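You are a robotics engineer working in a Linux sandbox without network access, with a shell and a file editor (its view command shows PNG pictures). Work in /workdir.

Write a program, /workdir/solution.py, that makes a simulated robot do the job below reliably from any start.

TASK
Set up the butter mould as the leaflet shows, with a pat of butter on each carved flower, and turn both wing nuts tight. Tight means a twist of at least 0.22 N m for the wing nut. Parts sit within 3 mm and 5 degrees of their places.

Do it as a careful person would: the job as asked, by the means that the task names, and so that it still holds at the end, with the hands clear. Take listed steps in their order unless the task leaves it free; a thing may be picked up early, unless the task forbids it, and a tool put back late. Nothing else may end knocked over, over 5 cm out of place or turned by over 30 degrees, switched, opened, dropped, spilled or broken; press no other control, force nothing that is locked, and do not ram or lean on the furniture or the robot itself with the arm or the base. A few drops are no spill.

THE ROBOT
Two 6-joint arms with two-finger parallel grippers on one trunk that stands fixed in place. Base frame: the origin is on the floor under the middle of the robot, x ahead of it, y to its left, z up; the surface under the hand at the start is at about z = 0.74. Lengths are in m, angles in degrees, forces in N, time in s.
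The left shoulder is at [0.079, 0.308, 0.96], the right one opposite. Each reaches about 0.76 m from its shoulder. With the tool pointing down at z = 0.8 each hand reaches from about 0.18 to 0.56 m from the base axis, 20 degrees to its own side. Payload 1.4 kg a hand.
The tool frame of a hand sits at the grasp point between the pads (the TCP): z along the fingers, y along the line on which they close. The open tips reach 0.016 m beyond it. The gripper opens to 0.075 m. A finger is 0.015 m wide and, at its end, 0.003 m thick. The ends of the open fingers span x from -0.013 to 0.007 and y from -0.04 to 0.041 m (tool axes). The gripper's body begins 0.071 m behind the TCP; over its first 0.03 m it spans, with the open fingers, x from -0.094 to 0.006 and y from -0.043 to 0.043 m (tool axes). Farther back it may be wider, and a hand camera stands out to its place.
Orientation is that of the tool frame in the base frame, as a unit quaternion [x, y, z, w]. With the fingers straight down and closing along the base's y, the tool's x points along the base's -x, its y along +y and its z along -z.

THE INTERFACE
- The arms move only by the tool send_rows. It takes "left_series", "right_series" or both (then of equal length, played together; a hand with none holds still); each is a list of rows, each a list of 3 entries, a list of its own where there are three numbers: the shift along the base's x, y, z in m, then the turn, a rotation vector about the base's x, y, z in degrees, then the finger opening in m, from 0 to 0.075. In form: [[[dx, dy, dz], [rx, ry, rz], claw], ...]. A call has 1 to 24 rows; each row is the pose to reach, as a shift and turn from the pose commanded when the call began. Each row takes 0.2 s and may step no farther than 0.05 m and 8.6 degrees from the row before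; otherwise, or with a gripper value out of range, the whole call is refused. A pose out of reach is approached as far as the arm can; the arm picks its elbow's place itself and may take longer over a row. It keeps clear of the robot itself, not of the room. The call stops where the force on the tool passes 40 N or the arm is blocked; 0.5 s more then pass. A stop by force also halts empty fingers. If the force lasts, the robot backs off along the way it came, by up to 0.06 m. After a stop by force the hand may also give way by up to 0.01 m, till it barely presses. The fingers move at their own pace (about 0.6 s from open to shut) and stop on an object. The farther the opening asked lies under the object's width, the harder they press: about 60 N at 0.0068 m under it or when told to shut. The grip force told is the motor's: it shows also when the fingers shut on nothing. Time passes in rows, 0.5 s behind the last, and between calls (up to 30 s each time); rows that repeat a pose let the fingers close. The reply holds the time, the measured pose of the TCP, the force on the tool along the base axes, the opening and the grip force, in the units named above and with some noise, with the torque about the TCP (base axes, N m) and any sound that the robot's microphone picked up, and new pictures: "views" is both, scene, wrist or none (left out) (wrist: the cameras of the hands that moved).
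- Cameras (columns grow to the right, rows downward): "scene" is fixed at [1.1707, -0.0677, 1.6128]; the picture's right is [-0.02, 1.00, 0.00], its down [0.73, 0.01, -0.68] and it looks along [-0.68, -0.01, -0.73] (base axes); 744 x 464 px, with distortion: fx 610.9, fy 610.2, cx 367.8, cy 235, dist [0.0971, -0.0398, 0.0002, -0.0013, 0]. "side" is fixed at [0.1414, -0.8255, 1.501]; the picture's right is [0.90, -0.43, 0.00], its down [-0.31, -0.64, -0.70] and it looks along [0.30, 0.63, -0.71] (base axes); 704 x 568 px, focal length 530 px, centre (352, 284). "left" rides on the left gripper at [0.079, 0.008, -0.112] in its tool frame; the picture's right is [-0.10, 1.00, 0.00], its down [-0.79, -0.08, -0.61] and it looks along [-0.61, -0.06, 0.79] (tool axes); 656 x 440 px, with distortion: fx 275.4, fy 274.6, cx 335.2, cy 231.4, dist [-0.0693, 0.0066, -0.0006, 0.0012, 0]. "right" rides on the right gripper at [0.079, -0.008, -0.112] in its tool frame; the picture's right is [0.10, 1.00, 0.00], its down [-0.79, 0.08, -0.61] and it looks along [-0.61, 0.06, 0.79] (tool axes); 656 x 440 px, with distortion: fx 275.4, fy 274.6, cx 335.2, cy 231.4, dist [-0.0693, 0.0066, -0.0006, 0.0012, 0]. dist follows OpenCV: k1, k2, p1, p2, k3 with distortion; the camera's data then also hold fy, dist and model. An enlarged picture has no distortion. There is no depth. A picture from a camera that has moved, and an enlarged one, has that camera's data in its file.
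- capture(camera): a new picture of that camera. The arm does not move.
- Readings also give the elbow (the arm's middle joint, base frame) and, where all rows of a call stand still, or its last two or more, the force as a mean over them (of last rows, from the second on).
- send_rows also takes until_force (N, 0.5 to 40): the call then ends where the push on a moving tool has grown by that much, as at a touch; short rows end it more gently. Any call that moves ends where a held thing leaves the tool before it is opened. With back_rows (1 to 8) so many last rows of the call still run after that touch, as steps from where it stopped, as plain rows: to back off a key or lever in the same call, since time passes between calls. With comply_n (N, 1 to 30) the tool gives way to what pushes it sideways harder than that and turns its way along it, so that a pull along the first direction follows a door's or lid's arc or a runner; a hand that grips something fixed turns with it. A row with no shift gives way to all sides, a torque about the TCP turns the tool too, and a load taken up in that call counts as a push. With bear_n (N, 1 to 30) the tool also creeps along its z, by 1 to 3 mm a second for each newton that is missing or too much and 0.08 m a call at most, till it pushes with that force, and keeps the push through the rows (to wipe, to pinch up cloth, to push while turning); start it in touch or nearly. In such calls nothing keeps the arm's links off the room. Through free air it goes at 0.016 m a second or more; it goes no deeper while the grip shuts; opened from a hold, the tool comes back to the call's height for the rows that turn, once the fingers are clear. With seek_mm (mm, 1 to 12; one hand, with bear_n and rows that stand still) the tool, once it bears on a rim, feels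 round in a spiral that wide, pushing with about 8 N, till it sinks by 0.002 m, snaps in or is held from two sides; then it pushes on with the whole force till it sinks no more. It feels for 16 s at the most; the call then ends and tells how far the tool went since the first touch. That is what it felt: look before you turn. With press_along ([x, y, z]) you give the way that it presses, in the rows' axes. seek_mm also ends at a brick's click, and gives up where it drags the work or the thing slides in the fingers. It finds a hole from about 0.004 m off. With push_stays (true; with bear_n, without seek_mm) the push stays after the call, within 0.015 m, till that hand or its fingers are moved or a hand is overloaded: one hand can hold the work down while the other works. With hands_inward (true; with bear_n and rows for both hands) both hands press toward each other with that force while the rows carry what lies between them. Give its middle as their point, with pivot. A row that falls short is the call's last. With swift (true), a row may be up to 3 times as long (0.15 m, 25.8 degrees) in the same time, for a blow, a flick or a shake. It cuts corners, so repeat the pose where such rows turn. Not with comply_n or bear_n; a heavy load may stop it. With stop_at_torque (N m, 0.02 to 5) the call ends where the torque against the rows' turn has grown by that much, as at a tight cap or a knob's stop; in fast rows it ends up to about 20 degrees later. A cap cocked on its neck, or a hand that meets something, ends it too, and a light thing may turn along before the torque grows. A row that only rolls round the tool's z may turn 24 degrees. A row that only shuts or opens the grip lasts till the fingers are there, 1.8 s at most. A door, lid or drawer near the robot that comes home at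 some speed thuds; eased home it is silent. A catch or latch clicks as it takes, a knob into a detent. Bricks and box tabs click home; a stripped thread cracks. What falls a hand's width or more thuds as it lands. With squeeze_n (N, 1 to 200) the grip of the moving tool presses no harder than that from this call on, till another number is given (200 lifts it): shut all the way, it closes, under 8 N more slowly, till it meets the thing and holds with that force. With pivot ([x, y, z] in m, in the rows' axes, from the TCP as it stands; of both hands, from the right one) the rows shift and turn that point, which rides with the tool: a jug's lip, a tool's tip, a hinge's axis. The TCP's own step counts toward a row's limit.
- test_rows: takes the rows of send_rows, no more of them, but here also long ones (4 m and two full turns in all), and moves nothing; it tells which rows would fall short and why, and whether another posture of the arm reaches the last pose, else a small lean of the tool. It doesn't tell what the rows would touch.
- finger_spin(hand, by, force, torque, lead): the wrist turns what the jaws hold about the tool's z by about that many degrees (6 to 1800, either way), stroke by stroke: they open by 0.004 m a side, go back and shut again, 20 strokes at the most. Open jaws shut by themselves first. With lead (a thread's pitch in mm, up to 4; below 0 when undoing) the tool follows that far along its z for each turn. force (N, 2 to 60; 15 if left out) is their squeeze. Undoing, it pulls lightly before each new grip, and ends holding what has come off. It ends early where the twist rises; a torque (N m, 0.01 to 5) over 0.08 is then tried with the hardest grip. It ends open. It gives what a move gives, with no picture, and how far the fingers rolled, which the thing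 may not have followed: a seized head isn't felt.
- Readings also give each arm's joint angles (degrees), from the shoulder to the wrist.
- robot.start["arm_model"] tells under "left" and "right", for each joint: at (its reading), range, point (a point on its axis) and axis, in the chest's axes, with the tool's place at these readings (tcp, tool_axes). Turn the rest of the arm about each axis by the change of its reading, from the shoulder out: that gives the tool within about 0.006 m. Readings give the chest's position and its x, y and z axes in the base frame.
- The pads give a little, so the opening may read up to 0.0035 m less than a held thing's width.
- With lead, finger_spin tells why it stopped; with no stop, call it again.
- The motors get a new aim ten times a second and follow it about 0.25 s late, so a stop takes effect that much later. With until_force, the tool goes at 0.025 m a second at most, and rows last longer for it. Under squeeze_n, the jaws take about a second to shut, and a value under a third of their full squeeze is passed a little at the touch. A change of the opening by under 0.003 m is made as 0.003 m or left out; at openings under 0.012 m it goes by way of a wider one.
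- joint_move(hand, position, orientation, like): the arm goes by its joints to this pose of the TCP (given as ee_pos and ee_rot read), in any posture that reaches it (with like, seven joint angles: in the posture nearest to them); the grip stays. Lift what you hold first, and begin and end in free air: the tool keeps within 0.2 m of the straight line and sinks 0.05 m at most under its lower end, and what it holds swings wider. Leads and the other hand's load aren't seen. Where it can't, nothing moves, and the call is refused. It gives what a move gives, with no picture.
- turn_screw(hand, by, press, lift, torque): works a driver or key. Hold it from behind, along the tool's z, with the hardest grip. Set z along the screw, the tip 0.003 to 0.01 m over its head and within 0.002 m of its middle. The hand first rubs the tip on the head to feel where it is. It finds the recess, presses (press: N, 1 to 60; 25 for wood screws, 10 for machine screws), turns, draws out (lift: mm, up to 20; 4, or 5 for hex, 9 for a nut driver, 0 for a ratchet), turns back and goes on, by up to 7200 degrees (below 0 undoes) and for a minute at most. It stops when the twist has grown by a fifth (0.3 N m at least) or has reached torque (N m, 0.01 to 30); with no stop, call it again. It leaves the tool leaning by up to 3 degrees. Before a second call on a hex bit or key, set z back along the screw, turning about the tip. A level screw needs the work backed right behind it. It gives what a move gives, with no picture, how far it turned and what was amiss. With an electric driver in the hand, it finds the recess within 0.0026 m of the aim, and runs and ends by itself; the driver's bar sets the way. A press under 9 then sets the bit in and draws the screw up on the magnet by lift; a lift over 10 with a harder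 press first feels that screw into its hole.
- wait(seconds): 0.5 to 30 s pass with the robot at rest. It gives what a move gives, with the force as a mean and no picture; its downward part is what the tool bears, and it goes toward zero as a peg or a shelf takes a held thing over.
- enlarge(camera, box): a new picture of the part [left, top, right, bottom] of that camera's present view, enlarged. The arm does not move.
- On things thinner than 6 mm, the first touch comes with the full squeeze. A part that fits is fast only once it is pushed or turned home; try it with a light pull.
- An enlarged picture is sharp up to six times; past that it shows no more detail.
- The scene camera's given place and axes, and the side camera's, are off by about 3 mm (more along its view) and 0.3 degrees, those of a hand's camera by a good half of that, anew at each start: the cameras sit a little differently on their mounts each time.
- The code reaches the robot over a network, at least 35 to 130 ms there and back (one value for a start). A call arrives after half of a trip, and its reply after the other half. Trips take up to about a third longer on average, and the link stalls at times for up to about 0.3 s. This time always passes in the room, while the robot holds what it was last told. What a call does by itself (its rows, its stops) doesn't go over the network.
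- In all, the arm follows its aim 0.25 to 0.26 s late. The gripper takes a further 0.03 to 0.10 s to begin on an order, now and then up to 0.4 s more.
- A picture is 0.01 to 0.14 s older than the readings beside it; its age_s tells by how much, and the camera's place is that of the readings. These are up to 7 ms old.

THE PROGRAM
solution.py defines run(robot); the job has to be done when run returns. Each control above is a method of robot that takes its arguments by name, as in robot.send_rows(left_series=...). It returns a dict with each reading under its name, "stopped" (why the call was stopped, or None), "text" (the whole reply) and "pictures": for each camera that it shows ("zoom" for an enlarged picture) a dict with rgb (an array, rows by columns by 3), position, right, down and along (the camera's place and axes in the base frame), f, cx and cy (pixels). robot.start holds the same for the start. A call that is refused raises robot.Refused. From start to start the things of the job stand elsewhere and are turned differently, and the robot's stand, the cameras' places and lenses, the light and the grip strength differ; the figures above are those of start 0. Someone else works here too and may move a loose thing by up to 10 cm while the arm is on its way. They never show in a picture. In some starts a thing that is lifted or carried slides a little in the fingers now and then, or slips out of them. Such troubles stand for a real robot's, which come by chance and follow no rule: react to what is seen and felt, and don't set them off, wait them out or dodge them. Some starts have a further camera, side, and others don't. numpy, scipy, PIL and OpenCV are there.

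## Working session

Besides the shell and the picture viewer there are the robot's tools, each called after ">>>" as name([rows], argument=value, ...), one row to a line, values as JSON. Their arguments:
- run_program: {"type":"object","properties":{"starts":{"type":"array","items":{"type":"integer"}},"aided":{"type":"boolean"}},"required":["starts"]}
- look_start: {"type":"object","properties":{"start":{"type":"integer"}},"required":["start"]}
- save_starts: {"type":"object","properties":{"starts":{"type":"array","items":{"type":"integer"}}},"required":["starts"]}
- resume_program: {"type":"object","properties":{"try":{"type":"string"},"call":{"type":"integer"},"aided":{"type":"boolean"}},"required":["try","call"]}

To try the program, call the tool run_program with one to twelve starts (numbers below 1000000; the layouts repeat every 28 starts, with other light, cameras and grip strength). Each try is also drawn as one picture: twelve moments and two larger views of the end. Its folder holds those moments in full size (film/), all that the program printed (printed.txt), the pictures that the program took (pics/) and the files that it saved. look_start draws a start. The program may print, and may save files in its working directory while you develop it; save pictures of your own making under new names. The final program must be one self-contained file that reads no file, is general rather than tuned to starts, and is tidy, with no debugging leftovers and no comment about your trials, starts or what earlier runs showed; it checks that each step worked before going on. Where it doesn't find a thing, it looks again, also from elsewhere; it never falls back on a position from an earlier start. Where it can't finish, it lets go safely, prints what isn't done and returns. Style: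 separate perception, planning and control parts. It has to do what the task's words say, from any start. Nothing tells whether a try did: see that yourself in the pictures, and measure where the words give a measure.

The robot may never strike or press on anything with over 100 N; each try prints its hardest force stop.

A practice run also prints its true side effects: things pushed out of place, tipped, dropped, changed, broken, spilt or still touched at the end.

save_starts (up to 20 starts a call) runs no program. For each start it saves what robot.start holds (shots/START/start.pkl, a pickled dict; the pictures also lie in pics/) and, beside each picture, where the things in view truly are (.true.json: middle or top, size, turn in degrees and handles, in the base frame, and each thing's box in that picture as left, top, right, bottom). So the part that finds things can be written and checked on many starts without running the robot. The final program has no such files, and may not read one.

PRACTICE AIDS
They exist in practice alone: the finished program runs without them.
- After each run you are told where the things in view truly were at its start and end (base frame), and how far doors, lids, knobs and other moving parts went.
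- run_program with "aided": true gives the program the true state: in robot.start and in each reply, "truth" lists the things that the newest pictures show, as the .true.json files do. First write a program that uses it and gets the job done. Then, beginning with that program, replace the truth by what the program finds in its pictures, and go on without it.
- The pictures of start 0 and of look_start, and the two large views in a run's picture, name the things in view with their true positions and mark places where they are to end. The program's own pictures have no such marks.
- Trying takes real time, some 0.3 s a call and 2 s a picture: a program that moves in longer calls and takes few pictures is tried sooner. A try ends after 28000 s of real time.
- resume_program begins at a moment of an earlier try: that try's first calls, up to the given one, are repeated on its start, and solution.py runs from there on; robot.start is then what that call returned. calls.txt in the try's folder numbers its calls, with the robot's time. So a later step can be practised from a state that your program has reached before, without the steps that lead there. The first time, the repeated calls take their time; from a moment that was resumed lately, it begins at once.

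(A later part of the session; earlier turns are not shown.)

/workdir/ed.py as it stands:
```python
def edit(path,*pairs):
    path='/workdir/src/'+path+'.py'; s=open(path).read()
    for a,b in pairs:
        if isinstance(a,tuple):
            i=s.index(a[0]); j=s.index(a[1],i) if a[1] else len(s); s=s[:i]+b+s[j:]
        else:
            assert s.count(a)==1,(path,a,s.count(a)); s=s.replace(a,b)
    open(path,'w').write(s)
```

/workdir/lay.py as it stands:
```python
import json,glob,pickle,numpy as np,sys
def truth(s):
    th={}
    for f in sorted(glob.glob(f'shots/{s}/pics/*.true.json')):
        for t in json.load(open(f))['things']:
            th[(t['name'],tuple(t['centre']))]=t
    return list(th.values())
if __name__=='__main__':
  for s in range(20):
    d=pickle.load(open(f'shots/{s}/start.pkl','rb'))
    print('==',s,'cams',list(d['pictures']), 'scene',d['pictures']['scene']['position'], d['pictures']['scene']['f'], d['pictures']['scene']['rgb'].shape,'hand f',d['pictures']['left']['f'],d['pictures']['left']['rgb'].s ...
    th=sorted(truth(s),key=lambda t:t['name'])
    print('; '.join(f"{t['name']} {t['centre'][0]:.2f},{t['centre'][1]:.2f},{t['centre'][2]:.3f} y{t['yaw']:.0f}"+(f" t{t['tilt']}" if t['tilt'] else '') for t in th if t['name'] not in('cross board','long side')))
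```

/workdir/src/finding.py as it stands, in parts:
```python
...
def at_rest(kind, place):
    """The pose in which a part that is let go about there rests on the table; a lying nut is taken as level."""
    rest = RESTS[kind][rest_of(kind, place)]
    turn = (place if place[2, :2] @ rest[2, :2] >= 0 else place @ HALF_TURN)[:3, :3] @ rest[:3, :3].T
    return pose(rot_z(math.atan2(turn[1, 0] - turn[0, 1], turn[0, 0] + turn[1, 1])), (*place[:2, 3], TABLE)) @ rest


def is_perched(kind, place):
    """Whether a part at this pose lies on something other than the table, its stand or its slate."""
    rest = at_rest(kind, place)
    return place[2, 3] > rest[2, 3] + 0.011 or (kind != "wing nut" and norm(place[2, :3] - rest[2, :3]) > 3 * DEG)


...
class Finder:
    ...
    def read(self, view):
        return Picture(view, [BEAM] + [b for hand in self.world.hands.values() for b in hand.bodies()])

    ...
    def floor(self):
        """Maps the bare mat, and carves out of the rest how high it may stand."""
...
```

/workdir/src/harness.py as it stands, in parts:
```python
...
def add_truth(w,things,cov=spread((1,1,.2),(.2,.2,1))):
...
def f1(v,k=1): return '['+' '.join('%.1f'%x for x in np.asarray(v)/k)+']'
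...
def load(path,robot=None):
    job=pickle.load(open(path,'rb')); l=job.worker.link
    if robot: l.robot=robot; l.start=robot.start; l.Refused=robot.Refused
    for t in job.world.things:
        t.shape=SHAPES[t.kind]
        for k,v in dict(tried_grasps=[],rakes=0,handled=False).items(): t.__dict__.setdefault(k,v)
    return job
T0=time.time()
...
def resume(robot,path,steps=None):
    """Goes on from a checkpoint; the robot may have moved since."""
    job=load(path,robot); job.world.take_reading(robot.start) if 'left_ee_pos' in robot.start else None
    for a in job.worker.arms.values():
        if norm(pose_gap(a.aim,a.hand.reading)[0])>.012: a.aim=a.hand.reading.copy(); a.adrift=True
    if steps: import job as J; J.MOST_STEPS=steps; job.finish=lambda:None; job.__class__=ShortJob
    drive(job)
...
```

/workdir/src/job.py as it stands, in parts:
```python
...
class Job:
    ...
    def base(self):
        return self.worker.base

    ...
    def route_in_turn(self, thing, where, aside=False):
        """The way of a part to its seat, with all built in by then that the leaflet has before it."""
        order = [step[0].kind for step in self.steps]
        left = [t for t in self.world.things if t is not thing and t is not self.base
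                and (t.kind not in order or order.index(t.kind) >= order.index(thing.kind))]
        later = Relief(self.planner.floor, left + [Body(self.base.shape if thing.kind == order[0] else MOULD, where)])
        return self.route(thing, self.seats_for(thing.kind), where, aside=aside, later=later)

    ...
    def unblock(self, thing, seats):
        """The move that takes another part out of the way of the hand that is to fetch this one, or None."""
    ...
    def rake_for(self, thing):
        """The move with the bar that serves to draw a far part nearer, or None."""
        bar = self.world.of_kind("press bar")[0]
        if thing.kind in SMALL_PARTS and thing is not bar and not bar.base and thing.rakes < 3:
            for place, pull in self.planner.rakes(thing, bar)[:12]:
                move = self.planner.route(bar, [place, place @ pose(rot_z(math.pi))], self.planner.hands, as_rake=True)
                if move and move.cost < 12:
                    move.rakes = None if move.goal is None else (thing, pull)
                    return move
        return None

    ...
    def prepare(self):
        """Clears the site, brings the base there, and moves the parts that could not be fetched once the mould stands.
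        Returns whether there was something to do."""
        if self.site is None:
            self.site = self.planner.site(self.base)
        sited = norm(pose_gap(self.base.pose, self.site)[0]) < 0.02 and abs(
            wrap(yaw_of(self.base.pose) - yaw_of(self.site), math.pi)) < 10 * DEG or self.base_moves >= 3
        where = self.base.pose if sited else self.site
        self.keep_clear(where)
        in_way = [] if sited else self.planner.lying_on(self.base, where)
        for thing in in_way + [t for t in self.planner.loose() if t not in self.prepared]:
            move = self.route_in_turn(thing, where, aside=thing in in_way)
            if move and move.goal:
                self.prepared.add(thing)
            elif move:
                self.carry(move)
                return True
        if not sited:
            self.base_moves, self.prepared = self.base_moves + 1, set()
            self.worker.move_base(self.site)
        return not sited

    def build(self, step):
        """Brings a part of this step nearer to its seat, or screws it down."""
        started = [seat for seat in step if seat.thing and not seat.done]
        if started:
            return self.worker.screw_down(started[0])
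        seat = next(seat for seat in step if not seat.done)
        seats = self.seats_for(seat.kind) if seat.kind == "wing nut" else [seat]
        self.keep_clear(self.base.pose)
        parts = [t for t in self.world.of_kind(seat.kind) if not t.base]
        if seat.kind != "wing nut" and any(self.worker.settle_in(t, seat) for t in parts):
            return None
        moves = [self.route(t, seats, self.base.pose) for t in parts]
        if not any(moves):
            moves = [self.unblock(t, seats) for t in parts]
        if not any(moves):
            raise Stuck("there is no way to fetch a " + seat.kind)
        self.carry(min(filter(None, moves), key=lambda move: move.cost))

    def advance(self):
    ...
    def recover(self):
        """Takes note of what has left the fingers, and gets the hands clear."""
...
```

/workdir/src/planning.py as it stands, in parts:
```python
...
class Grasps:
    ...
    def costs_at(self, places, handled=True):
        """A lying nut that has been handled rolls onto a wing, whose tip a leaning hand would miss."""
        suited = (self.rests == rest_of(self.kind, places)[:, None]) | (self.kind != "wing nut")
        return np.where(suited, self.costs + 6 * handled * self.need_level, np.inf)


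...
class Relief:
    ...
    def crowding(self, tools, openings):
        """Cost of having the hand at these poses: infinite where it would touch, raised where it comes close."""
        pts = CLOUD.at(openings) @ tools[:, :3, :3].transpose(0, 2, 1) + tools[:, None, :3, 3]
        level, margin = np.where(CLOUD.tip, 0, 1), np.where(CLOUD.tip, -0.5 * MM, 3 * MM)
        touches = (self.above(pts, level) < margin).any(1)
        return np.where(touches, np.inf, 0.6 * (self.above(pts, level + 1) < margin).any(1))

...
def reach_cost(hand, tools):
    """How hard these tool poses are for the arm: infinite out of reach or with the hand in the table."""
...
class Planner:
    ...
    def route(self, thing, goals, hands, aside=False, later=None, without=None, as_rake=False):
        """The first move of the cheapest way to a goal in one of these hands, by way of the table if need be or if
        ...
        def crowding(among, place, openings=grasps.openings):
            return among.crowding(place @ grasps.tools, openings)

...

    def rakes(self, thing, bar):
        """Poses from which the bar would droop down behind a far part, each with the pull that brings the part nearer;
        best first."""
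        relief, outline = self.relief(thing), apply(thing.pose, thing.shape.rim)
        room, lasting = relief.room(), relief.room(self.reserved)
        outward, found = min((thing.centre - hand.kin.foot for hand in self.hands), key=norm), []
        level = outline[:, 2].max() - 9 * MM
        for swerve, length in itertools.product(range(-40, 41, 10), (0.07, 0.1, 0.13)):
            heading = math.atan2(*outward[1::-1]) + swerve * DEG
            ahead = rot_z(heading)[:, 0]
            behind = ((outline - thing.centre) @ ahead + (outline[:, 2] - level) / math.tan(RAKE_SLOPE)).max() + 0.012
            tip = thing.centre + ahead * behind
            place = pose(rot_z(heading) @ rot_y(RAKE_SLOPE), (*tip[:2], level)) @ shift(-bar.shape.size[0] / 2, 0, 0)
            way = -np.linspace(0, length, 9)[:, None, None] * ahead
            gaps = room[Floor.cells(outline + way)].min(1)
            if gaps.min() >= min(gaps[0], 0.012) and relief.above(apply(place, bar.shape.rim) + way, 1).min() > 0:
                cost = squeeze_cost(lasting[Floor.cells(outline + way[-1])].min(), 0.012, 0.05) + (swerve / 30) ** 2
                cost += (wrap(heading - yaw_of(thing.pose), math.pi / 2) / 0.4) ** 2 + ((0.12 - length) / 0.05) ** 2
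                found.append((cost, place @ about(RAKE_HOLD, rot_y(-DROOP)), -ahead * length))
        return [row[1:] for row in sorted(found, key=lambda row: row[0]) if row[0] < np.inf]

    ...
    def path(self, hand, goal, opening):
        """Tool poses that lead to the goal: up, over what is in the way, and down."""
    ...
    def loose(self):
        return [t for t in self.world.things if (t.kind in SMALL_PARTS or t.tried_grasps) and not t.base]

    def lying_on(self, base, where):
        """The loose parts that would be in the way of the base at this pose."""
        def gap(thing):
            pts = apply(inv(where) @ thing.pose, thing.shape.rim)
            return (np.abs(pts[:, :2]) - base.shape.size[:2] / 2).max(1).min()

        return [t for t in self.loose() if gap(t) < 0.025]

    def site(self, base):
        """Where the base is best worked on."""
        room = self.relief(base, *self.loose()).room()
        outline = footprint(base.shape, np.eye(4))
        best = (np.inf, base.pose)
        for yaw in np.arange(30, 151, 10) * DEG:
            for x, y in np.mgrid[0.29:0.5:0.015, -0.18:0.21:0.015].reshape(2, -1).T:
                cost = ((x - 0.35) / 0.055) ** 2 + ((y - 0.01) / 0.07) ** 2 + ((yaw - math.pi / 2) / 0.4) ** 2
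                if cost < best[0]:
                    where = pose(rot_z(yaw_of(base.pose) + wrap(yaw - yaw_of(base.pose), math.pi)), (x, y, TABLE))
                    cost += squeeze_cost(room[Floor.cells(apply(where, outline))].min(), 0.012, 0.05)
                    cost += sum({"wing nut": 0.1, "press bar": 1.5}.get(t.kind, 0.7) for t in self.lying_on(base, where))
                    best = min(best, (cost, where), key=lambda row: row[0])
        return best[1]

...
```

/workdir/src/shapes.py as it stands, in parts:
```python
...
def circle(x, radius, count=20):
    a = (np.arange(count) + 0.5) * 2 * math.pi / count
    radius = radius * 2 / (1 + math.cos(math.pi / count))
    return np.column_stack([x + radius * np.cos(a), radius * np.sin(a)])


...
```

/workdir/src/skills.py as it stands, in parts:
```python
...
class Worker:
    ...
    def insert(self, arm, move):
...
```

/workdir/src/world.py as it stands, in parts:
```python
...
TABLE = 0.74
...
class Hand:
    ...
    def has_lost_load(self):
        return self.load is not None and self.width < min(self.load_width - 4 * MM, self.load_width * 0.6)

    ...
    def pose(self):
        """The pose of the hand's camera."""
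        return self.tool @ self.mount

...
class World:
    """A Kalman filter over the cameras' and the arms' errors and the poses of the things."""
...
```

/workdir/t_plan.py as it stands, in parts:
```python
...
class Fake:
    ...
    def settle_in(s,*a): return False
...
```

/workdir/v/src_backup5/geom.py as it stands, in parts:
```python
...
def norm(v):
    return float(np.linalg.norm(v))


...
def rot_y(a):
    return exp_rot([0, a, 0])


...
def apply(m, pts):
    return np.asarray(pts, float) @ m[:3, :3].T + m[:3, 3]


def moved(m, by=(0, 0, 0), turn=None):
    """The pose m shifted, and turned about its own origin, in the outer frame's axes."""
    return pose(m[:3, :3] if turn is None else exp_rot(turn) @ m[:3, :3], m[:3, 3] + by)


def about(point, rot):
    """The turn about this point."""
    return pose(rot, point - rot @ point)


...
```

```bash
cd /workdir && cat t_plan.py; echo ------; cat t_rake.py; echo -----; cat build.py; echo ----; cat src/control.py
```

```text
import sys; sys.path.insert(0,'/workdir/src')
from harness import *
from lay import truth
class Fake:
    def __init__(s,w,P): s.world,s.planner,s.base=w,P,w.of_kind('base')[0]
    def note(s,*a): pass
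    def call_on(s,h): pass
    def settle_in(s,*a): return False
    def pick(s,a,m): pass
    def deliver(s,m):
        t=m.thing
        if m.rakes:
            u,pull=m.rakes; u.rakes+=1; print('RAKE',u.kind[:2],m.hand.name[0],'c%.1f picklean %d along %d spare %.0f/%.0f pull'%(m.cost,lean_of(t.pose@m.tool),abs(m.tool[0,3])/MM,m.spare()/MM,m.hand.kin.solve(m.place@m.tool)[1]/MM),f1(pull[:2],MM),end=' '); u.pose=moved(u.pose,pull*.85); return
        if not m.goal: print('~%s%s%s%s(%d,%.1f)'%(t.kind[:2],m.hand.name[0],'_'*int(rest_of(m.place)),'!'*int(m.rough),lean_of(stance(t)@m.tool),reach_cost(m.hand,stance(t)@m.tool)),end=' '); t.pose=at_rest(m.place); t.handled=True; return
        seat,local=m.goal; t.pose=s.base.pose@local; t.base=s.base; seat.thing=t; seat.done=True
        print('%s%s%d:%.1f'%(t.kind[:2],m.hand.name[0].upper(),lean_of(m.place@m.tool),m.cost),end=' ') if m.cost>.6 else print('.',end='')
    def move_base(s,site):
        t0=time.time(); cb=s.planner.carry_base(s.base,site); print('BASE',f1(site[:2,3],MM),round(yaw_of(site)/DEG),cb and (round(float(cb[2]),3),'gap %.0f'%(1000*min(s.planner.apart({h:between(*e,p) for h,e in cb[0].items()}) for p in(0,.25,.5,.75,1))),'%.0fs'%(time.time()-t0)),end=' '); s.base.pose=cb[1] if cb else site
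for a in sys.argv[1:]:
    if a[0]=='w': w,fl=pickle.load(open(f'v/{a}.pkl','rb')); [setattr(t,'lost',False) for t in w.things]
    else: s=int(a); st=pickle.load(open(f'shots/{s}/start.pkl','rb')); w=World(st); fl=add_truth(w,truth(s))
    t0=time.time(); P=Planner(w); P.floor=fl
    job=Job(Fake(w,P)); print(a,end=' ')
    try:
        for k in range(40):
            if not job.advance(): break
        else: print('LOOP',end=' ')
    except Stuck as e: print('FAIL',e,end=' ')
    print('%.0fs'%(time.time()-t0),flush=True)
------
import sys,glob; sys.path.insert(0,'/workdir/src')
from harness import *
ims=[]
for s in sys.argv[1:]:
    job=load(sorted(glob.glob(f'runs/{s}/ck/*.pkl'))[0]); w,P=job.world,job.planner
    bar=w.of_kind('press bar')[0]; base=w.of_kind('base')[0]
    t=max(P.loose(),key=lambda t:min(norm(t.centre-h.kin.foot) for h in P.hands))
    R=P.rakes(t,bar); g=GRASPS['press bar']; print(s,t.kind,f1(t.centre,MM),len(R),'bar',f1(bar.centre,MM),round(yaw_of(bar.pose)/DEG))
    for place,pull in R[:8]:
        T=place@g.tools; c=np.array([reach_cost(h,T)+P.relief(bar).crowding(T,g.widths) for h in P.hands]); h,i=np.unravel_index(np.argmin(c),c.shape)
        m=P.route(bar,[place,place@pose(rot_z(math.pi))],P.hands)
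        print('  ',f1(pull[:2],MM),'slope %.0f'%(math.asin(-place[2,0])/DEG),'best %.1f'%c.min(),'spare %.0f'%(P.hands[h].kin.solve(T[i])[1]/MM),m and '%.1f'%m.cost, m and m.goal)
    H=P.relief().heights; im=np.dstack([np.clip((H-TABLE)*2500,0,255)+60*(H>TABLE+.002),P.floor.usable*90,P.floor.usable*90]).clip(0,255).astype(np.uint8)
    ims.append(im[80:520,100:820])
cv2.imwrite('/tmp/a.png',np.vstack([np.hstack(ims[i:i+2]) for i in range(0,len(ims),2)])[...,::-1])
-----
"""Joins src/*.py into one self-contained solution.py."""
import re,sys
parts=[]; imports=[]
for name in "geom kin shapes vision world finding planning control skills job".split():
    s=open(f'/workdir/src/{name}.py').read()
    s=re.sub(r'^from \w+ import \*\n','',s,flags=re.M)
    imports+=re.findall(r'^(?:import|from) .*$',s,flags=re.M)
    s=re.sub(r'^(?:import|from) .*\n','',s,flags=re.M)
    s=re.sub(r'^ *self\.(worker\.)?note\(.*\n','',s,flags=re.M)
    s=s.replace('    def note(self, *words):\n        pass\n\n','')
    parts.append(s.strip('\n'))
std=sorted(i for i in set(imports) if i.split()[1] in('functools','itertools','math'))
rest=sorted((i for i in set(imports) if i not in std),key=lambda i:(i.startswith('from'),i))
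head=open('/workdir/src/head.txt').read()
open(sys.argv[1] if len(sys.argv)>1 else '/workdir/solution.py','w').write(head+'\n'.join(std)+'\n\n'+'\n'.join(rest)+'\n\n'+'\n\n\n'.join(parts)+'\n')
----
from planning import *

# ---------------------------------------------------------------- control

ROW_SHIFT, ROW_TURN, MAX_ROWS = 0.045, 8.4 * DEG, 24
CREEPS_BELOW = 36 * DEG  # With a straighter elbow the hand takes seconds to get to where it is read.


class Trouble(Exception):
    """A step did not go as planned; the job makes things safe, looks again and plans anew."""


class FellShort(Trouble):
    """The arm could not take a pose, and its call ended there."""


class Lag:
    """How far each joint comes to rest from its aim: friction against the last motion, and sag. Learnt on the way."""

    def __init__(self):
        self.state = np.column_stack([np.array([0.13, 0.3, 0.25, 0.12, 0.2, 0.15]), np.zeros(6)]) * DEG
        self.cov = np.tile(np.diag([0.12 * DEG, 0.2 * DEG]) ** 2, (6, 1, 1))

    def lead(self, motion):
        return self.state[:, 0] * np.tanh(motion / (0.04 * DEG)) + self.state[:, 1]

    def learn(self, motion, travel, lag):
        self.cov[:, 0, 0] += (0.01 * DEG) ** 2
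        self.cov[:, 1, 1] += (0.02 * DEG) ** 2 + (0.004 * travel) ** 2
        for j in np.flatnonzero(np.abs(motion) > 0.08 * DEG):
            row = np.array([np.sign(motion[j]), 1])
            gain = self.cov[j] @ row / (row @ self.cov[j] @ row + (0.06 * DEG) ** 2)
            self.state[j] += gain * np.clip(lag[j] - row @ self.state[j], -0.4 * DEG, 0.4 * DEG)
            self.cov[j] -= np.outer(gain, row @ self.cov[j])


def falls_short(reply):
    return "out of reach" in reply["text"]


def check(reply):
    if reply["stopped"]:
        raise Trouble(reply["stopped"])
    if falls_short(reply):
        raise FellShort("a pose is out of reach")


class Arm:
    """Moves one hand by true poses and looks through its camera."""

    def __init__(self, link, world, name):
        self.link, self.world, self.name = link, world, name
        self.hand = world.hands[name]
        self.kin, self.lag = self.hand.kin, Lag()
        self.aim = self.hand.reading.copy()
        self.opening = min(self.hand.width, OPEN)
        self.picture = self.view = None
        self.adrift = False

    def rows(self, aims):
        return [[d.tolist(), (a / DEG).tolist(), self.opening] for d, a in (pose_gap(self.aim, p) for p in aims)]

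    def update(self, reply, aim):
        ended = bool(reply["stopped"]) or falls_short(reply)
        self.aim = self.hand.reading.copy() if ended else aim
        self.adrift |= ended
        self.picture = reply["pictures"].get(self.name)

    def send(self, aims, opening=None, look=False, **options):
        """Plays these commanded poses. Returns whether the torque that was asked for stopped it."""
        self.opening = self.opening if opening is None else float(np.clip(opening, 0, OPEN))
        for first in range(0, len(aims), MAX_ROWS):
            part = aims[first:first + MAX_ROWS]
            if look and first + MAX_ROWS >= len(aims):
                options["views"] = "wrist"
            reply = self.link.send_rows(**{self.name + "_series": self.rows(part)}, **options)
            self.world.take_reading(reply)
            self.update(reply, part[-1])
            if "torque grew" in (reply["stopped"] or ""):
                return True
            if self.hand.has_lost_load():
                raise Trouble("the part has left the fingers")
            check(reply)
        return False

    def aims(self, tools, pace=1.0):
        """Commanded poses that take the tool through these true poses, straight in joint space, ahead by the lag."""
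        aims, aimed, was = [self.aim], self.kin.solve(self.aim)[0], self.hand.joints_for(self.hand.tool)
        for tool, before in zip(tools, [None, *tools]):
            if tool is before:
                aims.append(aims[-1])
                continue
            q = self.hand.joints_for(tool)
            goal, count = q + self.lag.lead(q - was), 1
            while True:
                leg = [aims[-1]] + [self.kin.frames(aimed + (goal - aimed) * i / count)[2] for i in range(1, count + 1)]
                gaps = [pose_gap(a, b) for a, b in zip(leg, leg[1:])]
                over = max(max(norm(d) / ROW_SHIFT, norm(a) / ROW_TURN) for d, a in gaps) / pace
                if over <= 1 or count > 200:
                    break
                count = max(count + 1, int(count * over))
            aims, aimed, was = aims + leg[1:], goal, q
        return aims[1:]

    def go(self, tools, opening=None, pace=1.0, free=True, **options):
        """Moves through these true poses; `free` says that nothing is touched on the way."""
        before = self.hand.joints_for(self.hand.tool)
        last = self.hand.joints_for(tools[-2]) if len(tools) > 1 else before
        aims = self.aims(tools, pace)
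        settling = 14 if self.kin.solve(aims[-1])[0][2] < CREEPS_BELOW else 1
        stopped = self.send(aims + aims[-1:] * settling, opening, **options)
        if free and not stopped:
            now = self.hand.joints_for(self.hand.tool)
            motion = self.hand.joints_for(tools[-1]) - last if len(tools) > 1 else now - before
            likely = self.kin.frames(now + self.lag.lead(motion))[2]
            if self.adrift or (settling == 1 and norm(pose_gap(likely, self.aim)[0]) > 0.012):
                self.aim, self.adrift = likely, False
            elif settling == 1:
                self.lag.learn(motion, np.abs(now - before).max(), self.kin.solve(self.aim)[0] - now)
        return stopped

    def straight(self, tool, step=0.015, start=None):
        """True poses on the straight way to this one, from where the tool is or from `start`."""
        start = self.hand.tool if start is None else start
        d, a = pose_gap(start, tool)
        count = max(1, math.ceil(max(norm(d) / step, norm(a) / (ROW_TURN * 0.9))))
        return [between(start, tool, i / count) for i in range(1, count + 1)]

    def grip(self, opening, rows=1, **options):
        return self.send([self.aim] * rows, opening, **options)

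    def rest(self):
        self.send([self.aim] * 2, look=True)

    def look(self):
        """Fits the model to the picture from where the hand now is."""
        self.view = View(self.picture or self.link.capture(camera=self.name)["pictures"][self.name])
        self.picture = None
        self.world.observe(self.view, self.hand)


def go_together(paths, opening=None, **options):
    """Takes the arms through their true poses, row by row."""
    for arm in paths:
        arm.opening = arm.opening if opening is None else opening
    aims = {arm: arm.aims(tools) for arm, tools in paths.items()}
    count = max(map(len, aims.values()))
    aims = {arm: [rows[len(rows) * i // count] for i in range(count)] + rows[-1:] for arm, rows in aims.items()}
    for first in range(0, count + 1, MAX_ROWS):
        parts = {arm: rows[first:first + MAX_ROWS] for arm, rows in aims.items()}
        reply = next(iter(aims)).link.send_rows(**{arm.name + "_series": arm.rows(p) for arm, p in parts.items()}, **options)
        next(iter(aims)).world.take_reading(reply)
        for arm, part in parts.items():
            arm.update(reply, part[-1])
        check(reply)
```

```bash
cd /workdir && sed -i "s/int(rest_of(m.place))/int(rest_of(t.kind,m.place))/; s/t.pose=at_rest(m.place)/t.pose=at_rest(t.kind,m.place)/" t_plan.py && sed -i "s/    return job$/    if job.move: job.move.__dict__.setdefault('droop',0); job.move.__dict__.setdefault('rakes',None)\n    return job/" src/harness.py && ls v/*.pkl | head -30; (time python t_plan.py 0 4 13 15 18) 2>&1 | cut -c1-600 & (python t_plan.py 1 2 12 16 19 2>&1 | cut -c1-600); wait
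```

```text
v/col.pkl
v/guard.pkl
v/w0.pkl
v/w1.pkl
v/w10.pkl
v/w11.pkl
v/w13.pkl
v/w15.pkl
v/w16.pkl
v/w17.pkl
v/w18.pkl
v/w4.pkl
v/w6.pkl
v/w7.pkl
v/w9.pkl
1 ~wir_!(47,0.0) ~wil_!(47,0.0) ~cal!(48,0.2) ~wir(-19,0.0) ~wil(40,0.0) BASE [380.0 90.0] -80 (0.023, 'gap 125', '0s') caR29:1.2 caL40:2.8 .....buL40:0.8 ......10s
2 ~prr(9,0.0) ~cal!(48,0.0) ~wil(-19,0.0) ~wil(20,0.0) ~wil(20,0.0) ~wil(0,0.0) ~wir(40,0.0) ~wil(40,0.0) BASE [305.0 15.0] 90 (0.0, 'gap 81', '0s') ..............8s
12 ~prr(-19,0.1) ~wir(-9,0.0) ~wil(-29,0.0) BASE [425.0 15.0] 70 (0.0, 'gap 105', '0s') .~car(40,0.0) .loL-9:0.7 .....buR40:2.5 .prL40:0.8 ..wiL0:0.6 4s
16 ~wir(-9,0.0) ~wir(-19,0.0) ~wir(40,0.0) BASE [380.0 -60.0] -90 (0.0, 'gap 91', '0s') ......crL40:1.4 ...~prr(20,0.4) RAKE pr r c4.5 picklean 53 along 122 spare 120/69 pull [-127.8 -23.8] prR40:1.0 ...9s
19 ~wil_(-9,0.0) ~wil(-19,0.0) ~wil_(-9,0.0) ~wil(-19,0.8) BASE [380.0 30.0] 110 (0.0, 'gap 91', '1s') caL40:1.6 ~car(40,0.0) .......buR20:1.3 ....wiR0:1.4 7s
0 ~prl(20,0.0) ~prr(9,0.0) ~cal!(54,0.2) ~wir_!(35,8.4) ~wir(-19,0.0) ~wir_(29,7.9) ~wir(-9,0.0) BASE [320.0 -30.0] -90 (0.073, 'gap 102', '0s') ..............9s
4 ~prl(20,0.0) ~wil_!(-11,0.0) ~wil(-9,0.0) BASE [440.0 15.0] -90 (0.051, 'gap 76', '2s') .~car(40,0.0) .....~crl(9,0.0) ..buR20:0.7 ....~wil(-19,0.0) .12s
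13 ~prr(20,0.0) ~wir_(15,0.0) ~wil_(15,0.0) ~wil(-29,0.0) ~wir(-9,0.2) BASE [440.0 15.0] -90 (0.0, 'gap 107', '0s') caR40:1.7 RAKE ca l c11.9 picklean 40 along 121 spare 36/111 pull [-68.6 -13.8] FAIL there is no way to fetch a carved plate 4s
15 ~prr(9,0.0) ~wil(40,0.0) ~wir(40,0.1) RAKE ca l c4.5 picklean 53 along 122 spare 220/67 pull [-90.7 42.0] BASE [380.0 15.0] 100 (0.0, 'gap 73', '2s') .~cal(47,0.1) .............8s
18 ~prr(29,0.0) ~wil(40,0.0) ~wir_(48,7.8) ~wir(-19,0.0) BASE [425.0 45.0] -80 (0.0, 'gap 103', '0s') RAKE ca l c5.0 picklean 53 along 122 spare 195/81 pull [-129.9 5.6] caR29:1.1 RAKE ca l c4.0 picklean 29 along 120 spare 122/81 pull [-70.0 0.8] ~cal!(27,0.0) caL20:1.2 ....crL29:0.9 buR29:1.6 ..prR49:1.2 ..wiR0:0.6 9s

real	0m42.625s
user	0m40.798s
sys	0m1.316s
```

```bash
cd /workdir && cat > t_map2.py <<'E'
import sys; sys.path.insert(0,'/workdir/src')
from harness import *
def plan_map(w,P,path='/tmp/a.png',extra=()):
    im=np.full((800,1500,3),40,np.uint8)
    def px(p): p=np.atleast_2d(p); return np.column_stack([(0.75-p[:,1])*1000,(0.85-p[:,0])*1000]).astype(np.int32)
    u=cv2.resize(P.floor.usable.astype(np.uint8),None,fx=2,fy=2,interpolation=0)  # rows x from -0.1, cols y from -0.9
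    u=u[150:950,150:1650][::-1,::-1]; im[u>0]=(70,70,70)
    for t in w.things:
        for _,c in t.shape.solids: cv2.fillConvexPoly(im,cv2.convexHull(px(apply(t.pose,c))),tuple(int(x) for x in (80+(apply(t.pose,c)[:,2].max()-TABLE)*1500,150,200)))
        cv2.putText(im,t.kind[:7],tuple(px(t.centre)[0].tolist()),0,.45,(255,255,255),1)
    for h in P.hands:
        cv2.circle(im,tuple(px(h.kin.foot)[0].tolist()),8,(0,255,0),-1)
    for pts in extra: cv2.polylines(im,[cv2.convexHull(px(pts))],True,(0,0,255))
    cv2.imwrite(path,cv2.resize(im,None,fx=.7,fy=.7,interpolation=cv2.INTER_AREA))
E
cat >> t_plan.py <<'E'
    from t_map2 import plan_map; plan_map(w,P,'/tmp/m%s.png'%a)
E
python t_plan.py 13 | cut -c1-400; python - <<'E'
import sys; sys.path.insert(0,'/workdir/src')
from harness import *
from lay import truth
from t_map2 import plan_map
for s in (13,18):
    st=pickle.load(open(f'shots/{s}/start.pkl','rb')); w=World(st); fl=add_truth(w,truth(s)); P=Planner(w); P.floor=fl
    plan_map(w,P,f'/tmp/s{s}.png')
E
python mont.py /tmp/a.png 1 1050 /tmp/s13.png /tmp/m13.png /tmp/s18.png
```

```text
13 ~prr(20,0.0) ~wir_(15,0.0) ~wil_(15,0.0) ~wil(-29,0.0) ~wir(-9,0.2) BASE [440.0 15.0] -90 (0.0, 'gap 107', '0s') caR40:1.7 RAKE ca l c11.9 picklean 40 along 121 spare 36/111 pull [-68.6 -13.8] FAIL there is no way to fetch a carved plate 4s
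```

View /tmp/a.png

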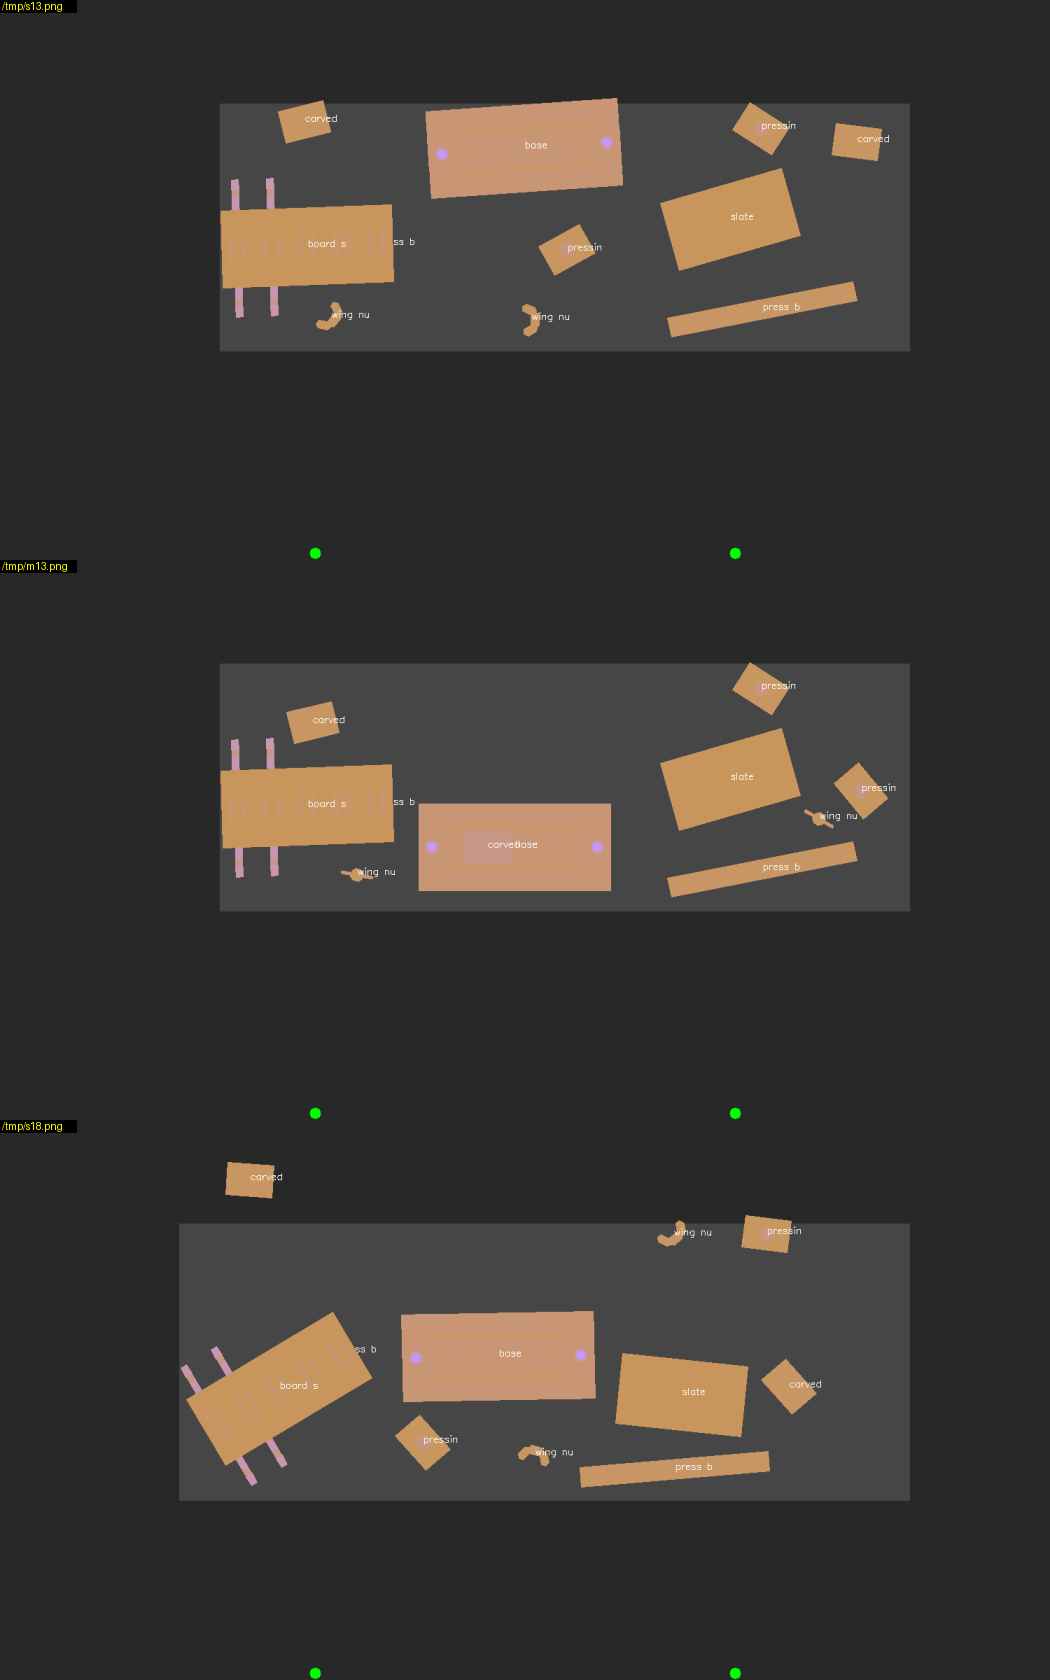

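```bash
cd /workdir && cat > /tmp/e.py <<'E'
from ed import edit
edit('planning',
('''    def rakes(self, thing, bar):
        """Poses from which the bar would droop down behind a far part, each with the pull that brings the part nearer;
        best first."""
        relief, outline = self.relief(thing), apply(thing.pose, thing.shape.rim)
''','''    def rakes(self, thing, bar):
        """Poses from which the bar would droop down behind a far part, each with a pull that makes the part easier to
        fetch; best first."""
        def hardship(pull):
            place, grasps = moved(at_rest(thing.kind, thing.pose), pull), GRASPS[thing.kind]
            costs = grasps.costs_at(place[None])[0] + relief.crowding(place @ grasps.tools, grasps.openings)
            return min((costs + reach_cost(hand, place @ grasps.tools)).min() for hand in self.hands)

        relief, outline = self.relief(thing), apply(thing.pose, thing.shape.rim)
'''),
('''        level = outline[:, 2].max() - 9 * MM
''','''        level, as_it_lies = outline[:, 2].max() - 9 * MM, hardship(np.zeros(3))
'''),
('''                found.append((cost, place @ about(RAKE_HOLD, rot_y(-DROOP)), -ahead * length))
''','''                after = hardship(-ahead * length)
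                if after <= as_it_lies - 1:
                    found.append((cost + min(after, 12), place @ about(RAKE_HOLD, rot_y(-DROOP)), -ahead * length))
'''),
('''    def site(self, base):''','''    def fallen_on(self, base):
        return [t for t in self.lying_on(base, base.pose) if is_perched(t.kind, t.pose)]

    def site(self, base):'''))
edit('job',
('''        in_way = [] if sited else self.planner.lying_on(self.base, where)
''','''        in_way = self.planner.fallen_on(self.base) + ([] if sited else self.planner.lying_on(self.base, where))
'''),
('''            move = self.route_in_turn(thing, where, aside=thing in in_way)
            if move and move.goal:
''','''            move = self.route_in_turn(thing, where, aside=thing in in_way) or self.rake_for(thing)
            if move and move.goal and move.thing is thing:
'''),
('''        if seat.kind != "wing nut" and any(self.worker.settle_in(t, seat) for t in parts):
            return None
        moves = [self.route(t, seats, self.base.pose) for t in parts]
        if not any(moves):
            moves = [self.unblock(t, seats) for t in parts]
''','''        if seat.kind != "wing nut" and any(self.worker.settle_in(t, seat) for t in parts):
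            return None
        moves = [self.route(t, seats, self.base.pose) if t in parts else self.route_in_turn(t, self.base.pose, aside=True)
                 for t in self.planner.fallen_on(self.base)]
        if not any(moves):
            moves = [self.route(t, seats, self.base.pose) for t in parts]
        if not any(moves):
            moves = [self.unblock(t, seats) or self.rake_for(t) for t in parts]
'''),
('''        if thing.kind in SMALL_PARTS and thing is not bar and not bar.base and thing.rakes < 3:
''','''        if thing in self.planner.loose() and thing is not bar and not bar.base and thing.rakes < 3:
'''))
E
python /tmp/e.py; (python t_plan.py 0 4 13 15 18 w13 w18 w4 w15 2>&1 | cut -c1-500) & (python t_plan.py 3 5 6 7 8 9 10 11 14 17 2>&1 | cut -c1-500); wait
```

```text
0 ~prl(20,0.0) ~prr(9,0.0) ~cal!(54,0.2) ~wir_!(35,8.4) ~wir(-19,0.0) ~wir_(29,7.9) ~wir(-9,0.0) BASE [320.0 -30.0] -90 (0.073, 'gap 102', '0s') ..............9s
4 ~prl(20,0.0) ~wil_!(-11,0.0) ~wil(-9,0.0) ~prl(49,0.1) RAKE wi l c4.1 picklean 20 along 119 spare 63/276 pull [11.4 -99.4] ~wil(-19,0.0) BASE [440.0 15.0] -90 (0.051, 'gap 76', '2s') .~car(40,0.0) .....~crl(9,0.0) ..buR20:0.7 ..prL29:1.0 ..11s
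13 ~prr(20,0.0) ~wir_(15,0.0) ~wil_(15,0.0) ~wil(-29,0.0) ~wir(-9,0.2) BASE [440.0 15.0] -90 (0.0, 'gap 107', '0s') caR40:1.7 RAKE ca l c11.9 picklean 40 along 121 spare 36/94 pull [-65.2 -25.5] caL29:2.4 ........prR40:1.0 ...5s
15 ~prr(9,0.0) ~wil(40,0.0) ~wir(40,0.1) RAKE ca l c4.5 picklean 53 along 122 spare 220/67 pull [-118.0 54.7] BASE [380.0 15.0] 100 (0.0, 'gap 73', '3s') .caL47:2.6 ............8s
18 ~prr(29,0.0) ~wil(40,0.0) RAKE ca l c4.4 picklean 53 along 122 spare 195/81 pull [-129.9 5.6] ~wir_(48,7.8) ~wir(-19,0.0) BASE [425.0 45.0] -80 (0.0, 'gap 103', '0s') caR29:1.1 RAKE ca l c4.0 picklean 29 along 120 spare 122/81 pull [-70.0 0.8] ~cal!(27,0.0) caL20:1.2 ....crL29:0.9 buR29:1.6 ..prR49:1.2 ..wiR0:0.6 9s
w13 Traceback (most recent call last):
  File "/workdir/t_plan.py", line 26, in <module>
    if not job.advance(): break
           ~~~~~~~~~~~^^
  File "/workdir/src/job.py", line 137, in advance
    elif any(seat.thing for seat in self.steps[0]) or not self.prepare():
                                                          ~~~~~~~~~~~~^^
  File "/workdir/src/job.py", line 83, in prepare
    self.site = self.planner.site(self.base)
                ~~~~~~~~~~~~~~~~~^^^^^^^^^^^
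  File "/workdir/src/planning.py", line 409, in site
    room = self.relief(base, *self.loose()).room()
                              ~~~~~~~~~~^^
  File "/workdir/src/planning.py", line 394, in loose
    return [t for t in self.world.things if (t.kind in SMALL_PARTS or t.tried_grasps) and not t.base]
                                                                      ^^^^^^^^^^^^^^
AttributeError: 'Thing' object has no attribute 'tried_grasps'. Did you mean: 'failed_grasps'?
3 ~wir(-9,0.0) ~wir(-9,0.0) BASE [365.0 -15.0] -80 (0.0, 'gap 90', '0s') .caL20:0.8 ....crL29:1.0 ....prR0:0.9 ..4s
5 ~wir(40,0.0) ~wil_(-9,0.0) ~wil(-29,0.0) BASE [350.0 45.0] 90 (0.0, 'gap 99', '0s') ...........prL29:1.5 ..5s
6 ~prr(9,0.0) ~wil(-9,0.0) ~wil(29,0.0) ~wil(40,0.0) BASE [350.0 75.0] -90 (0.0, 'gap 101', '0s') caR29:1.1 ~cal(40,0.2) .............6s
7 ~prl(9,0.0) ~prr(9,0.0) ~wil(-9,0.0) ~wir(-19,0.0) ~wil(20,0.0) BASE [350.0 -60.0] -90 (0.0, 'gap 102', '0s') .~cal(39,0.0) .....crL40:1.5 ...prR40:0.7 ...6s
8 ~prr(20,0.0) ~wil_(29,0.0) ~wil(-9,0.2) ~wir_(40,0.0) ~wir(-9,0.0) BASE [365.0 15.0] 90 (0.047, 'gap 90', '0s') caL20:1.0 ~car(40,0.0) .............9s
9 RAKE wi r c3.7 picklean 29 along 120 spare 286/67 pull [-86.7 -96.8] ~wir(40,0.0) ~wil(-19,0.0) BASE [395.0 0.0] -90 (0.0, 'gap 91', '0s') ..........prL40:0.9 ...5s
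10 ~wil(-19,0.0) ~wir(-9,0.1) ~car!(54,0.1) BASE [365.0 30.0] -100 (0.0, 'gap 96', '0s') ..............3s
11 ~wil_(15,0.0) ~wir(48,0.0) ~cal!(48,13.1) ~wil(-9,0.2) ~wil(20,0.0) BASE [410.0 15.0] -80 (0.0, 'gap 100', '0s') .caL20:1.7 ........prR40:0.8 ...5s
14 ~wil(40,0.1) ~wir_(40,0.0) ~wir(-19,0.0) ~wil(20,0.0) BASE [350.0 -45.0] -90 (0.0, 'gap 102', '0s') .caL20:1.2 ........prR40:1.2 ...7s
17 ~wir_(15,0.0) ~wil(40,0.0) ~wil(20,0.0) ~wir(-19,0.0) BASE [410.0 15.0] 90 (0.023, 'gap 91', '0s') ~cal!(41,0.0) ~cal(29,0.0) caL40:1.5 ~prr(-29,0.0) RAKE ca r c4.1 picklean 47 along 122 spare 70/73 pull [-98.7 -15.8] caR40:2.2 .........~prr(49,0.1) prR29:1.1 ..7s
```

```bash
cd /workdir && cat > /tmp/e.py <<'E'
from ed import edit
edit('job',
('''            move = self.route_in_turn(thing, where, aside=thing in in_way) or self.rake_for(thing)
''','''            move = self.route_in_turn(thing, where, aside=thing in in_way)
            if not move and min(norm((thing.centre - hand.kin.foot)[:2]) for hand in self.planner.hands) > 0.55:
                move = self.rake_for(thing)
'''))
E
python /tmp/e.py; ls runs/059_start15/ck; tail -n 40 runs/059_start15/log.txt | cut -c1-220 | head -30; cat > solution.py <<'E'
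import sys; sys.path.insert(0,'/workdir/src')
from harness import *
import harness; harness.VERB=True
def run(robot): resume(robot,'/workdir/runs/059_start15/ck/140.pkl',7)
E
python - <<'E'
import sys; sys.path.insert(0,'/workdir/src')
from harness import *
job=load('runs/059_start15/ck/140.pkl')
for t in job.world.things: print(t.kind,f1(t.pose[:3,3],MM),t.lost,t.holder and t.holder.name,bool(t.base))
E
```

```text
011.pkl
021.pkl
031.pkl
041.pkl
068.pkl
069.pkl
086.pkl
100.pkl
103.pkl
106.pkl
119.pkl
134.pkl
140.pkl
164.pkl
[128 327s] align [-1.2 0.1 14.5] [0.2 0.0 -0.2]
[130 329s] align [-0.1 -0.3 8.9] [0.1 -0.3 0.2]
[131 332s] down [-0.4 -0.3 0.1] [-0.1 -0.1 0.1] entry 5 cmd -2 F [-0.4 0.3 1.2] off [0.0 0.0 0.0] T z24 t0
[132 333s] down [-0.4 -0.3 0.1] [-0.1 -0.1 0.1] entry 0 cmd 0 F [-1.6 1.3 1.5] off [0.0 0.0 0.0] T z24 t0
[134 337s] placed [-0.4 0.0 0.2] [-0.3 0.0 0.2]
    truth [0.369, 0.051, 0.77] 99.0 0 [0.764, 0.776] est [366.9 54.2 770.3] 99.9
CK 134 646s real 62s cpu
[134 337s] === move long side left cost 0.1 lean 10 w 10 [373.4 452.7 747.9] -> [402.0 21.0 758.0] True 
[137 345s] grasp miss [0.8 -0.8 0.5] [-0.2 -0.0 -0.2]
[138 347s] width 9.3 10.0
  [140] STOP stopped in row 13 (left hand): the held thing left the tool; the commanded pose is now the measured one
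  [140] > stopped in row 13 (left hand): the held thing left the tool; the commanded pose is now the measured one
[140] TROUBLE the part has left the fingers
CK 140 679s real 64s cpu
Trouble: the part has left the fingers
[143 358s] spot long side was [448.4 161.4 740.0] ('q 0.40 share 0.94', '[390.2 15.4 757.8]', -80, 0) [([0.517, 0.167, 0.745], -59.0, 90), ([0.366, 0.401, 0.776], -18.0, 0)]
[144 362s] spot long side was [448.4 161.4 740.0] ('q 0.55 share 0.91', '[488.8 157.6 747.8]', 121, 0) [([0.517, 0.167, 0.745], -59.0, 90), ([0.366, 0.401, 0.776], -18.0, 0)]
[145 366s] spot long side was [448.4 161.4 740.0] ('q 0.18 share 1.00', '[493.6 158.9 748.0]', 122, 0) [([0.517, 0.167, 0.745], -59.0, 90), ([0.366, 0.401, 0.776], -18.0, 0)]
[146 369s] spot long side was [448.4 161.4 740.0] ('q 0.37 share 0.95', '[390.1 13.7 758.3]', -81, 0) [([0.517, 0.167, 0.745], -59.0, 90), ([0.366, 0.401, 0.776], -18.0, 0)]
[147 373s] spot long side was [448.4 161.4 740.0] ('q 0.40 share 0.94', '[559.4 712.8 748.0]', 46, 0) [([0.517, 0.167, 0.745], -59.0, 90), ([0.366, 0.401, 0.776], -18.0, 0)]
[148 378s] spot long side was [448.4 161.4 740.0] ('q 0.59 share 0.90', '[493.1 160.3 739.5]', 121, 0) [([0.517, 0.167, 0.745], -59.0, 90), ([0.366, 0.401, 0.776], -18.0, 0)]
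[149 385s] spot long side was [448.4 161.4 740.0] ('q 0.12 share 1.00', '[595.6 -595.2 748.1]', 108, 0) [([0.517, 0.167, 0.745], -59.0, 90), ([0.366, 0.401, 0.776], -18.0, 0)]
[150 390s] spot long side was [448.4 161.4 740.0] ('q 0.35 share 1.00', '[686.3 660.9 739.9]', 54, 0) [([0.517, 0.167, 0.745], -59.0, 90), ([0.366, 0.401, 0.776], -18.0, 0)]
[151 395s] spot long side was [448.4 161.4 740.0] ('q 0.40 share 0.88', '[527.6 509.1 748.0]', 1, 0) [([0.517, 0.167, 0.745], -59.0, 90), ([0.366, 0.401, 0.776], -18.0, 0)]
[152 401s] spot long side was [448.4 161.4 740.0] ('q 0.25 share 1.00', '[605.2 -591.7 748.0]', 117, 0) [([0.517, 0.167, 0.745], -59.0, 90), ([0.366, 0.401, 0.776], -18.0, 0)]
[153 405s] spot long side was [448.4 161.4 740.0] ('q 0.26 share 0.98', '[490.8 163.6 748.0]', 122, 0) [([0.517, 0.167, 0.745], -59.0, 90), ([0.366, 0.401, 0.776], -18.0, 0)]
[154 410s] spot long side was [448.4 161.4 740.0] ('q 0.38 share 1.00', '[641.2 510.5 740.0]', 0, 1) [([0.517, 0.167, 0.745], -59.0, 90), ([0.366, 0.401, 0.776], -18.0, 0)]
[155 415s] spot long side was [448.4 161.4 740.0] ('q 0.20 share 1.00', '[235.6 406.4 747.8]', 91, 1) [([0.517, 0.167, 0.745], -59.0, 90), ([0.366, 0.401, 0.776], -18.0, 0)]
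[156 419s] spot long side was [448.4 161.4 740.0] ('q 0.15 share 0.96', '[237.8 -554.7 740.1]', 91, 0) [([0.517, 0.167, 0.745], -59.0, 90), ([0.366, 0.401, 0.776], -18.0, 0)]
[157 425s] spot long side was [448.4 161.4 740.0] ('q 0.00 share 0.93', '[198.5 586.0 748.1]', 92, 0) [([0.517, 0.167, 0.745], -59.0, 90), ([0.366, 0.401, 0.776], -18.0, 0)]
base [373.4 16.1 740.1] False None False
leaflet [777.4 56.2 741.8] False None False
press bar [297.5 -217.3 740.1] False None False
butter pat [387.0 -229.0 747.6] False None False
butter pat [398.3 -314.2 747.3] False None False
pressing block [521.3 -214.5 740.4] False None False
pressing block [588.4 317.5 739.9] False None False
carved plate [367.0 54.2 764.3] False None True
carved plate [380.4 -21.8 764.1] False None True
wing nut [479.7 285.7 739.6] False None False
wing nut [363.6 -460.2 740.1] False None False
board stand [344.4 356.0 740.1] False None False
long side [448.4 161.4 852.7] False left False
long side [358.7 404.1 747.9] False None False
cross board [344.3 356.4 748.1] False None False
cross board [330.1 308.3 748.1] False None False
cross board [315.8 260.4 748.1] False None False
slate [391.9 -271.8 739.7] False None False
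```

```bash
cd /workdir && python - <<'E'
p='src/harness.py'; s=open(p).read()
s=s.replace("    if steps: import job as J;","    if any(h.has_lost_load() for h in job.world.hands.values()): job.recover()\n    if steps: import job as J;")
open(p,'w').write(s)
E
```

```text
(no output)
```

>>> resume_program(try="059_start15", call=140, aided=true)

```text
start 15: the program ran to its end; ended at 566 s after 87 calls; force stops 0; side effects: none; picture: runs/060_start15/film.png
truly, at the start (base frame, m): mould base middle [0.464, 0.136, 0.8], turned 177.0 degrees; long side middle [0.382, 0.449, 0.776], turned -18.0 degrees; long side middle [0.366, 0.401, 0.776], turned -18.0 degrees; cross board middle [0.351, 0.353, 0.773], turned -18.0 degrees; cross board middle [0.336, 0.306, 0.773], turned -18.0 degrees; cross board middle [0.321, 0.258, 0.773], turned -18.0 degrees; carved plate middle [0.726, 0.36, 0.746], turned 50.0 degrees; butter pat middle [0.384, -0.232, 0.762], turned 7.0 degrees; pressing block middle [0.594, 0.311, 0.756], turned 127.0 degrees; carved plate middle [0.567, -0.336, 0.746], turned -64.0 degrees; butter pat middle [0.394, -0.317, 0.762], turned 7.0 degrees; pressing block middle [0.495, -0.118, 0.756], turned 158.0 degrees; press bar middle [0.295, -0.221, 0.747], turned -88.0 degrees; wing nut middle [0.49, -0.044, 0.749], turned -96.0 degrees; wing nut middle [0.413, -0.116, 0.749], turned -148.0 degrees; little fir middle [0.38, -0.59, 0.767], turned -90.0 degrees
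truly, at the end (base frame, m): mould base middle [0.374, 0.013, 0.8], turned -81.0 degrees; long side middle [0.346, 0.009, 0.786], turned -81.0 degrees; long side middle [0.403, 0.018, 0.786], turned -81.0 degrees; cross board middle [0.375, 0.014, 0.789], turned 9.0 degrees; cross board middle [0.387, -0.063, 0.789], turned 9.0 degrees; cross board middle [0.321, 0.258, 0.773], turned -18.0 degrees; carved plate middle [0.368, 0.052, 0.77], turned 99.0 degrees; butter pat middle [0.384, -0.232, 0.762], turned 7.0 degrees; pressing block middle [0.594, 0.311, 0.756], turned 127.0 degrees; carved plate middle [0.38, -0.025, 0.77], turned -81.0 degrees; butter pat middle [0.394, -0.317, 0.762], turned 7.0 degrees; pressing block middle [0.518, -0.22, 0.756], turned 179.0 degrees; press bar middle [0.295, -0.219, 0.747], turned -89.0 degrees; wing nut middle [0.486, 0.281, 0.751], turned 179.0 degrees; wing nut middle [0.358, -0.462, 0.751], turned 141.0 degrees; butter slate middle [0.389, -0.274, 0.744], turned -83.0 degrees
calls 227 troubles 0 ['STUCK too many tries have failed'] STUCK too many tries have failed
```

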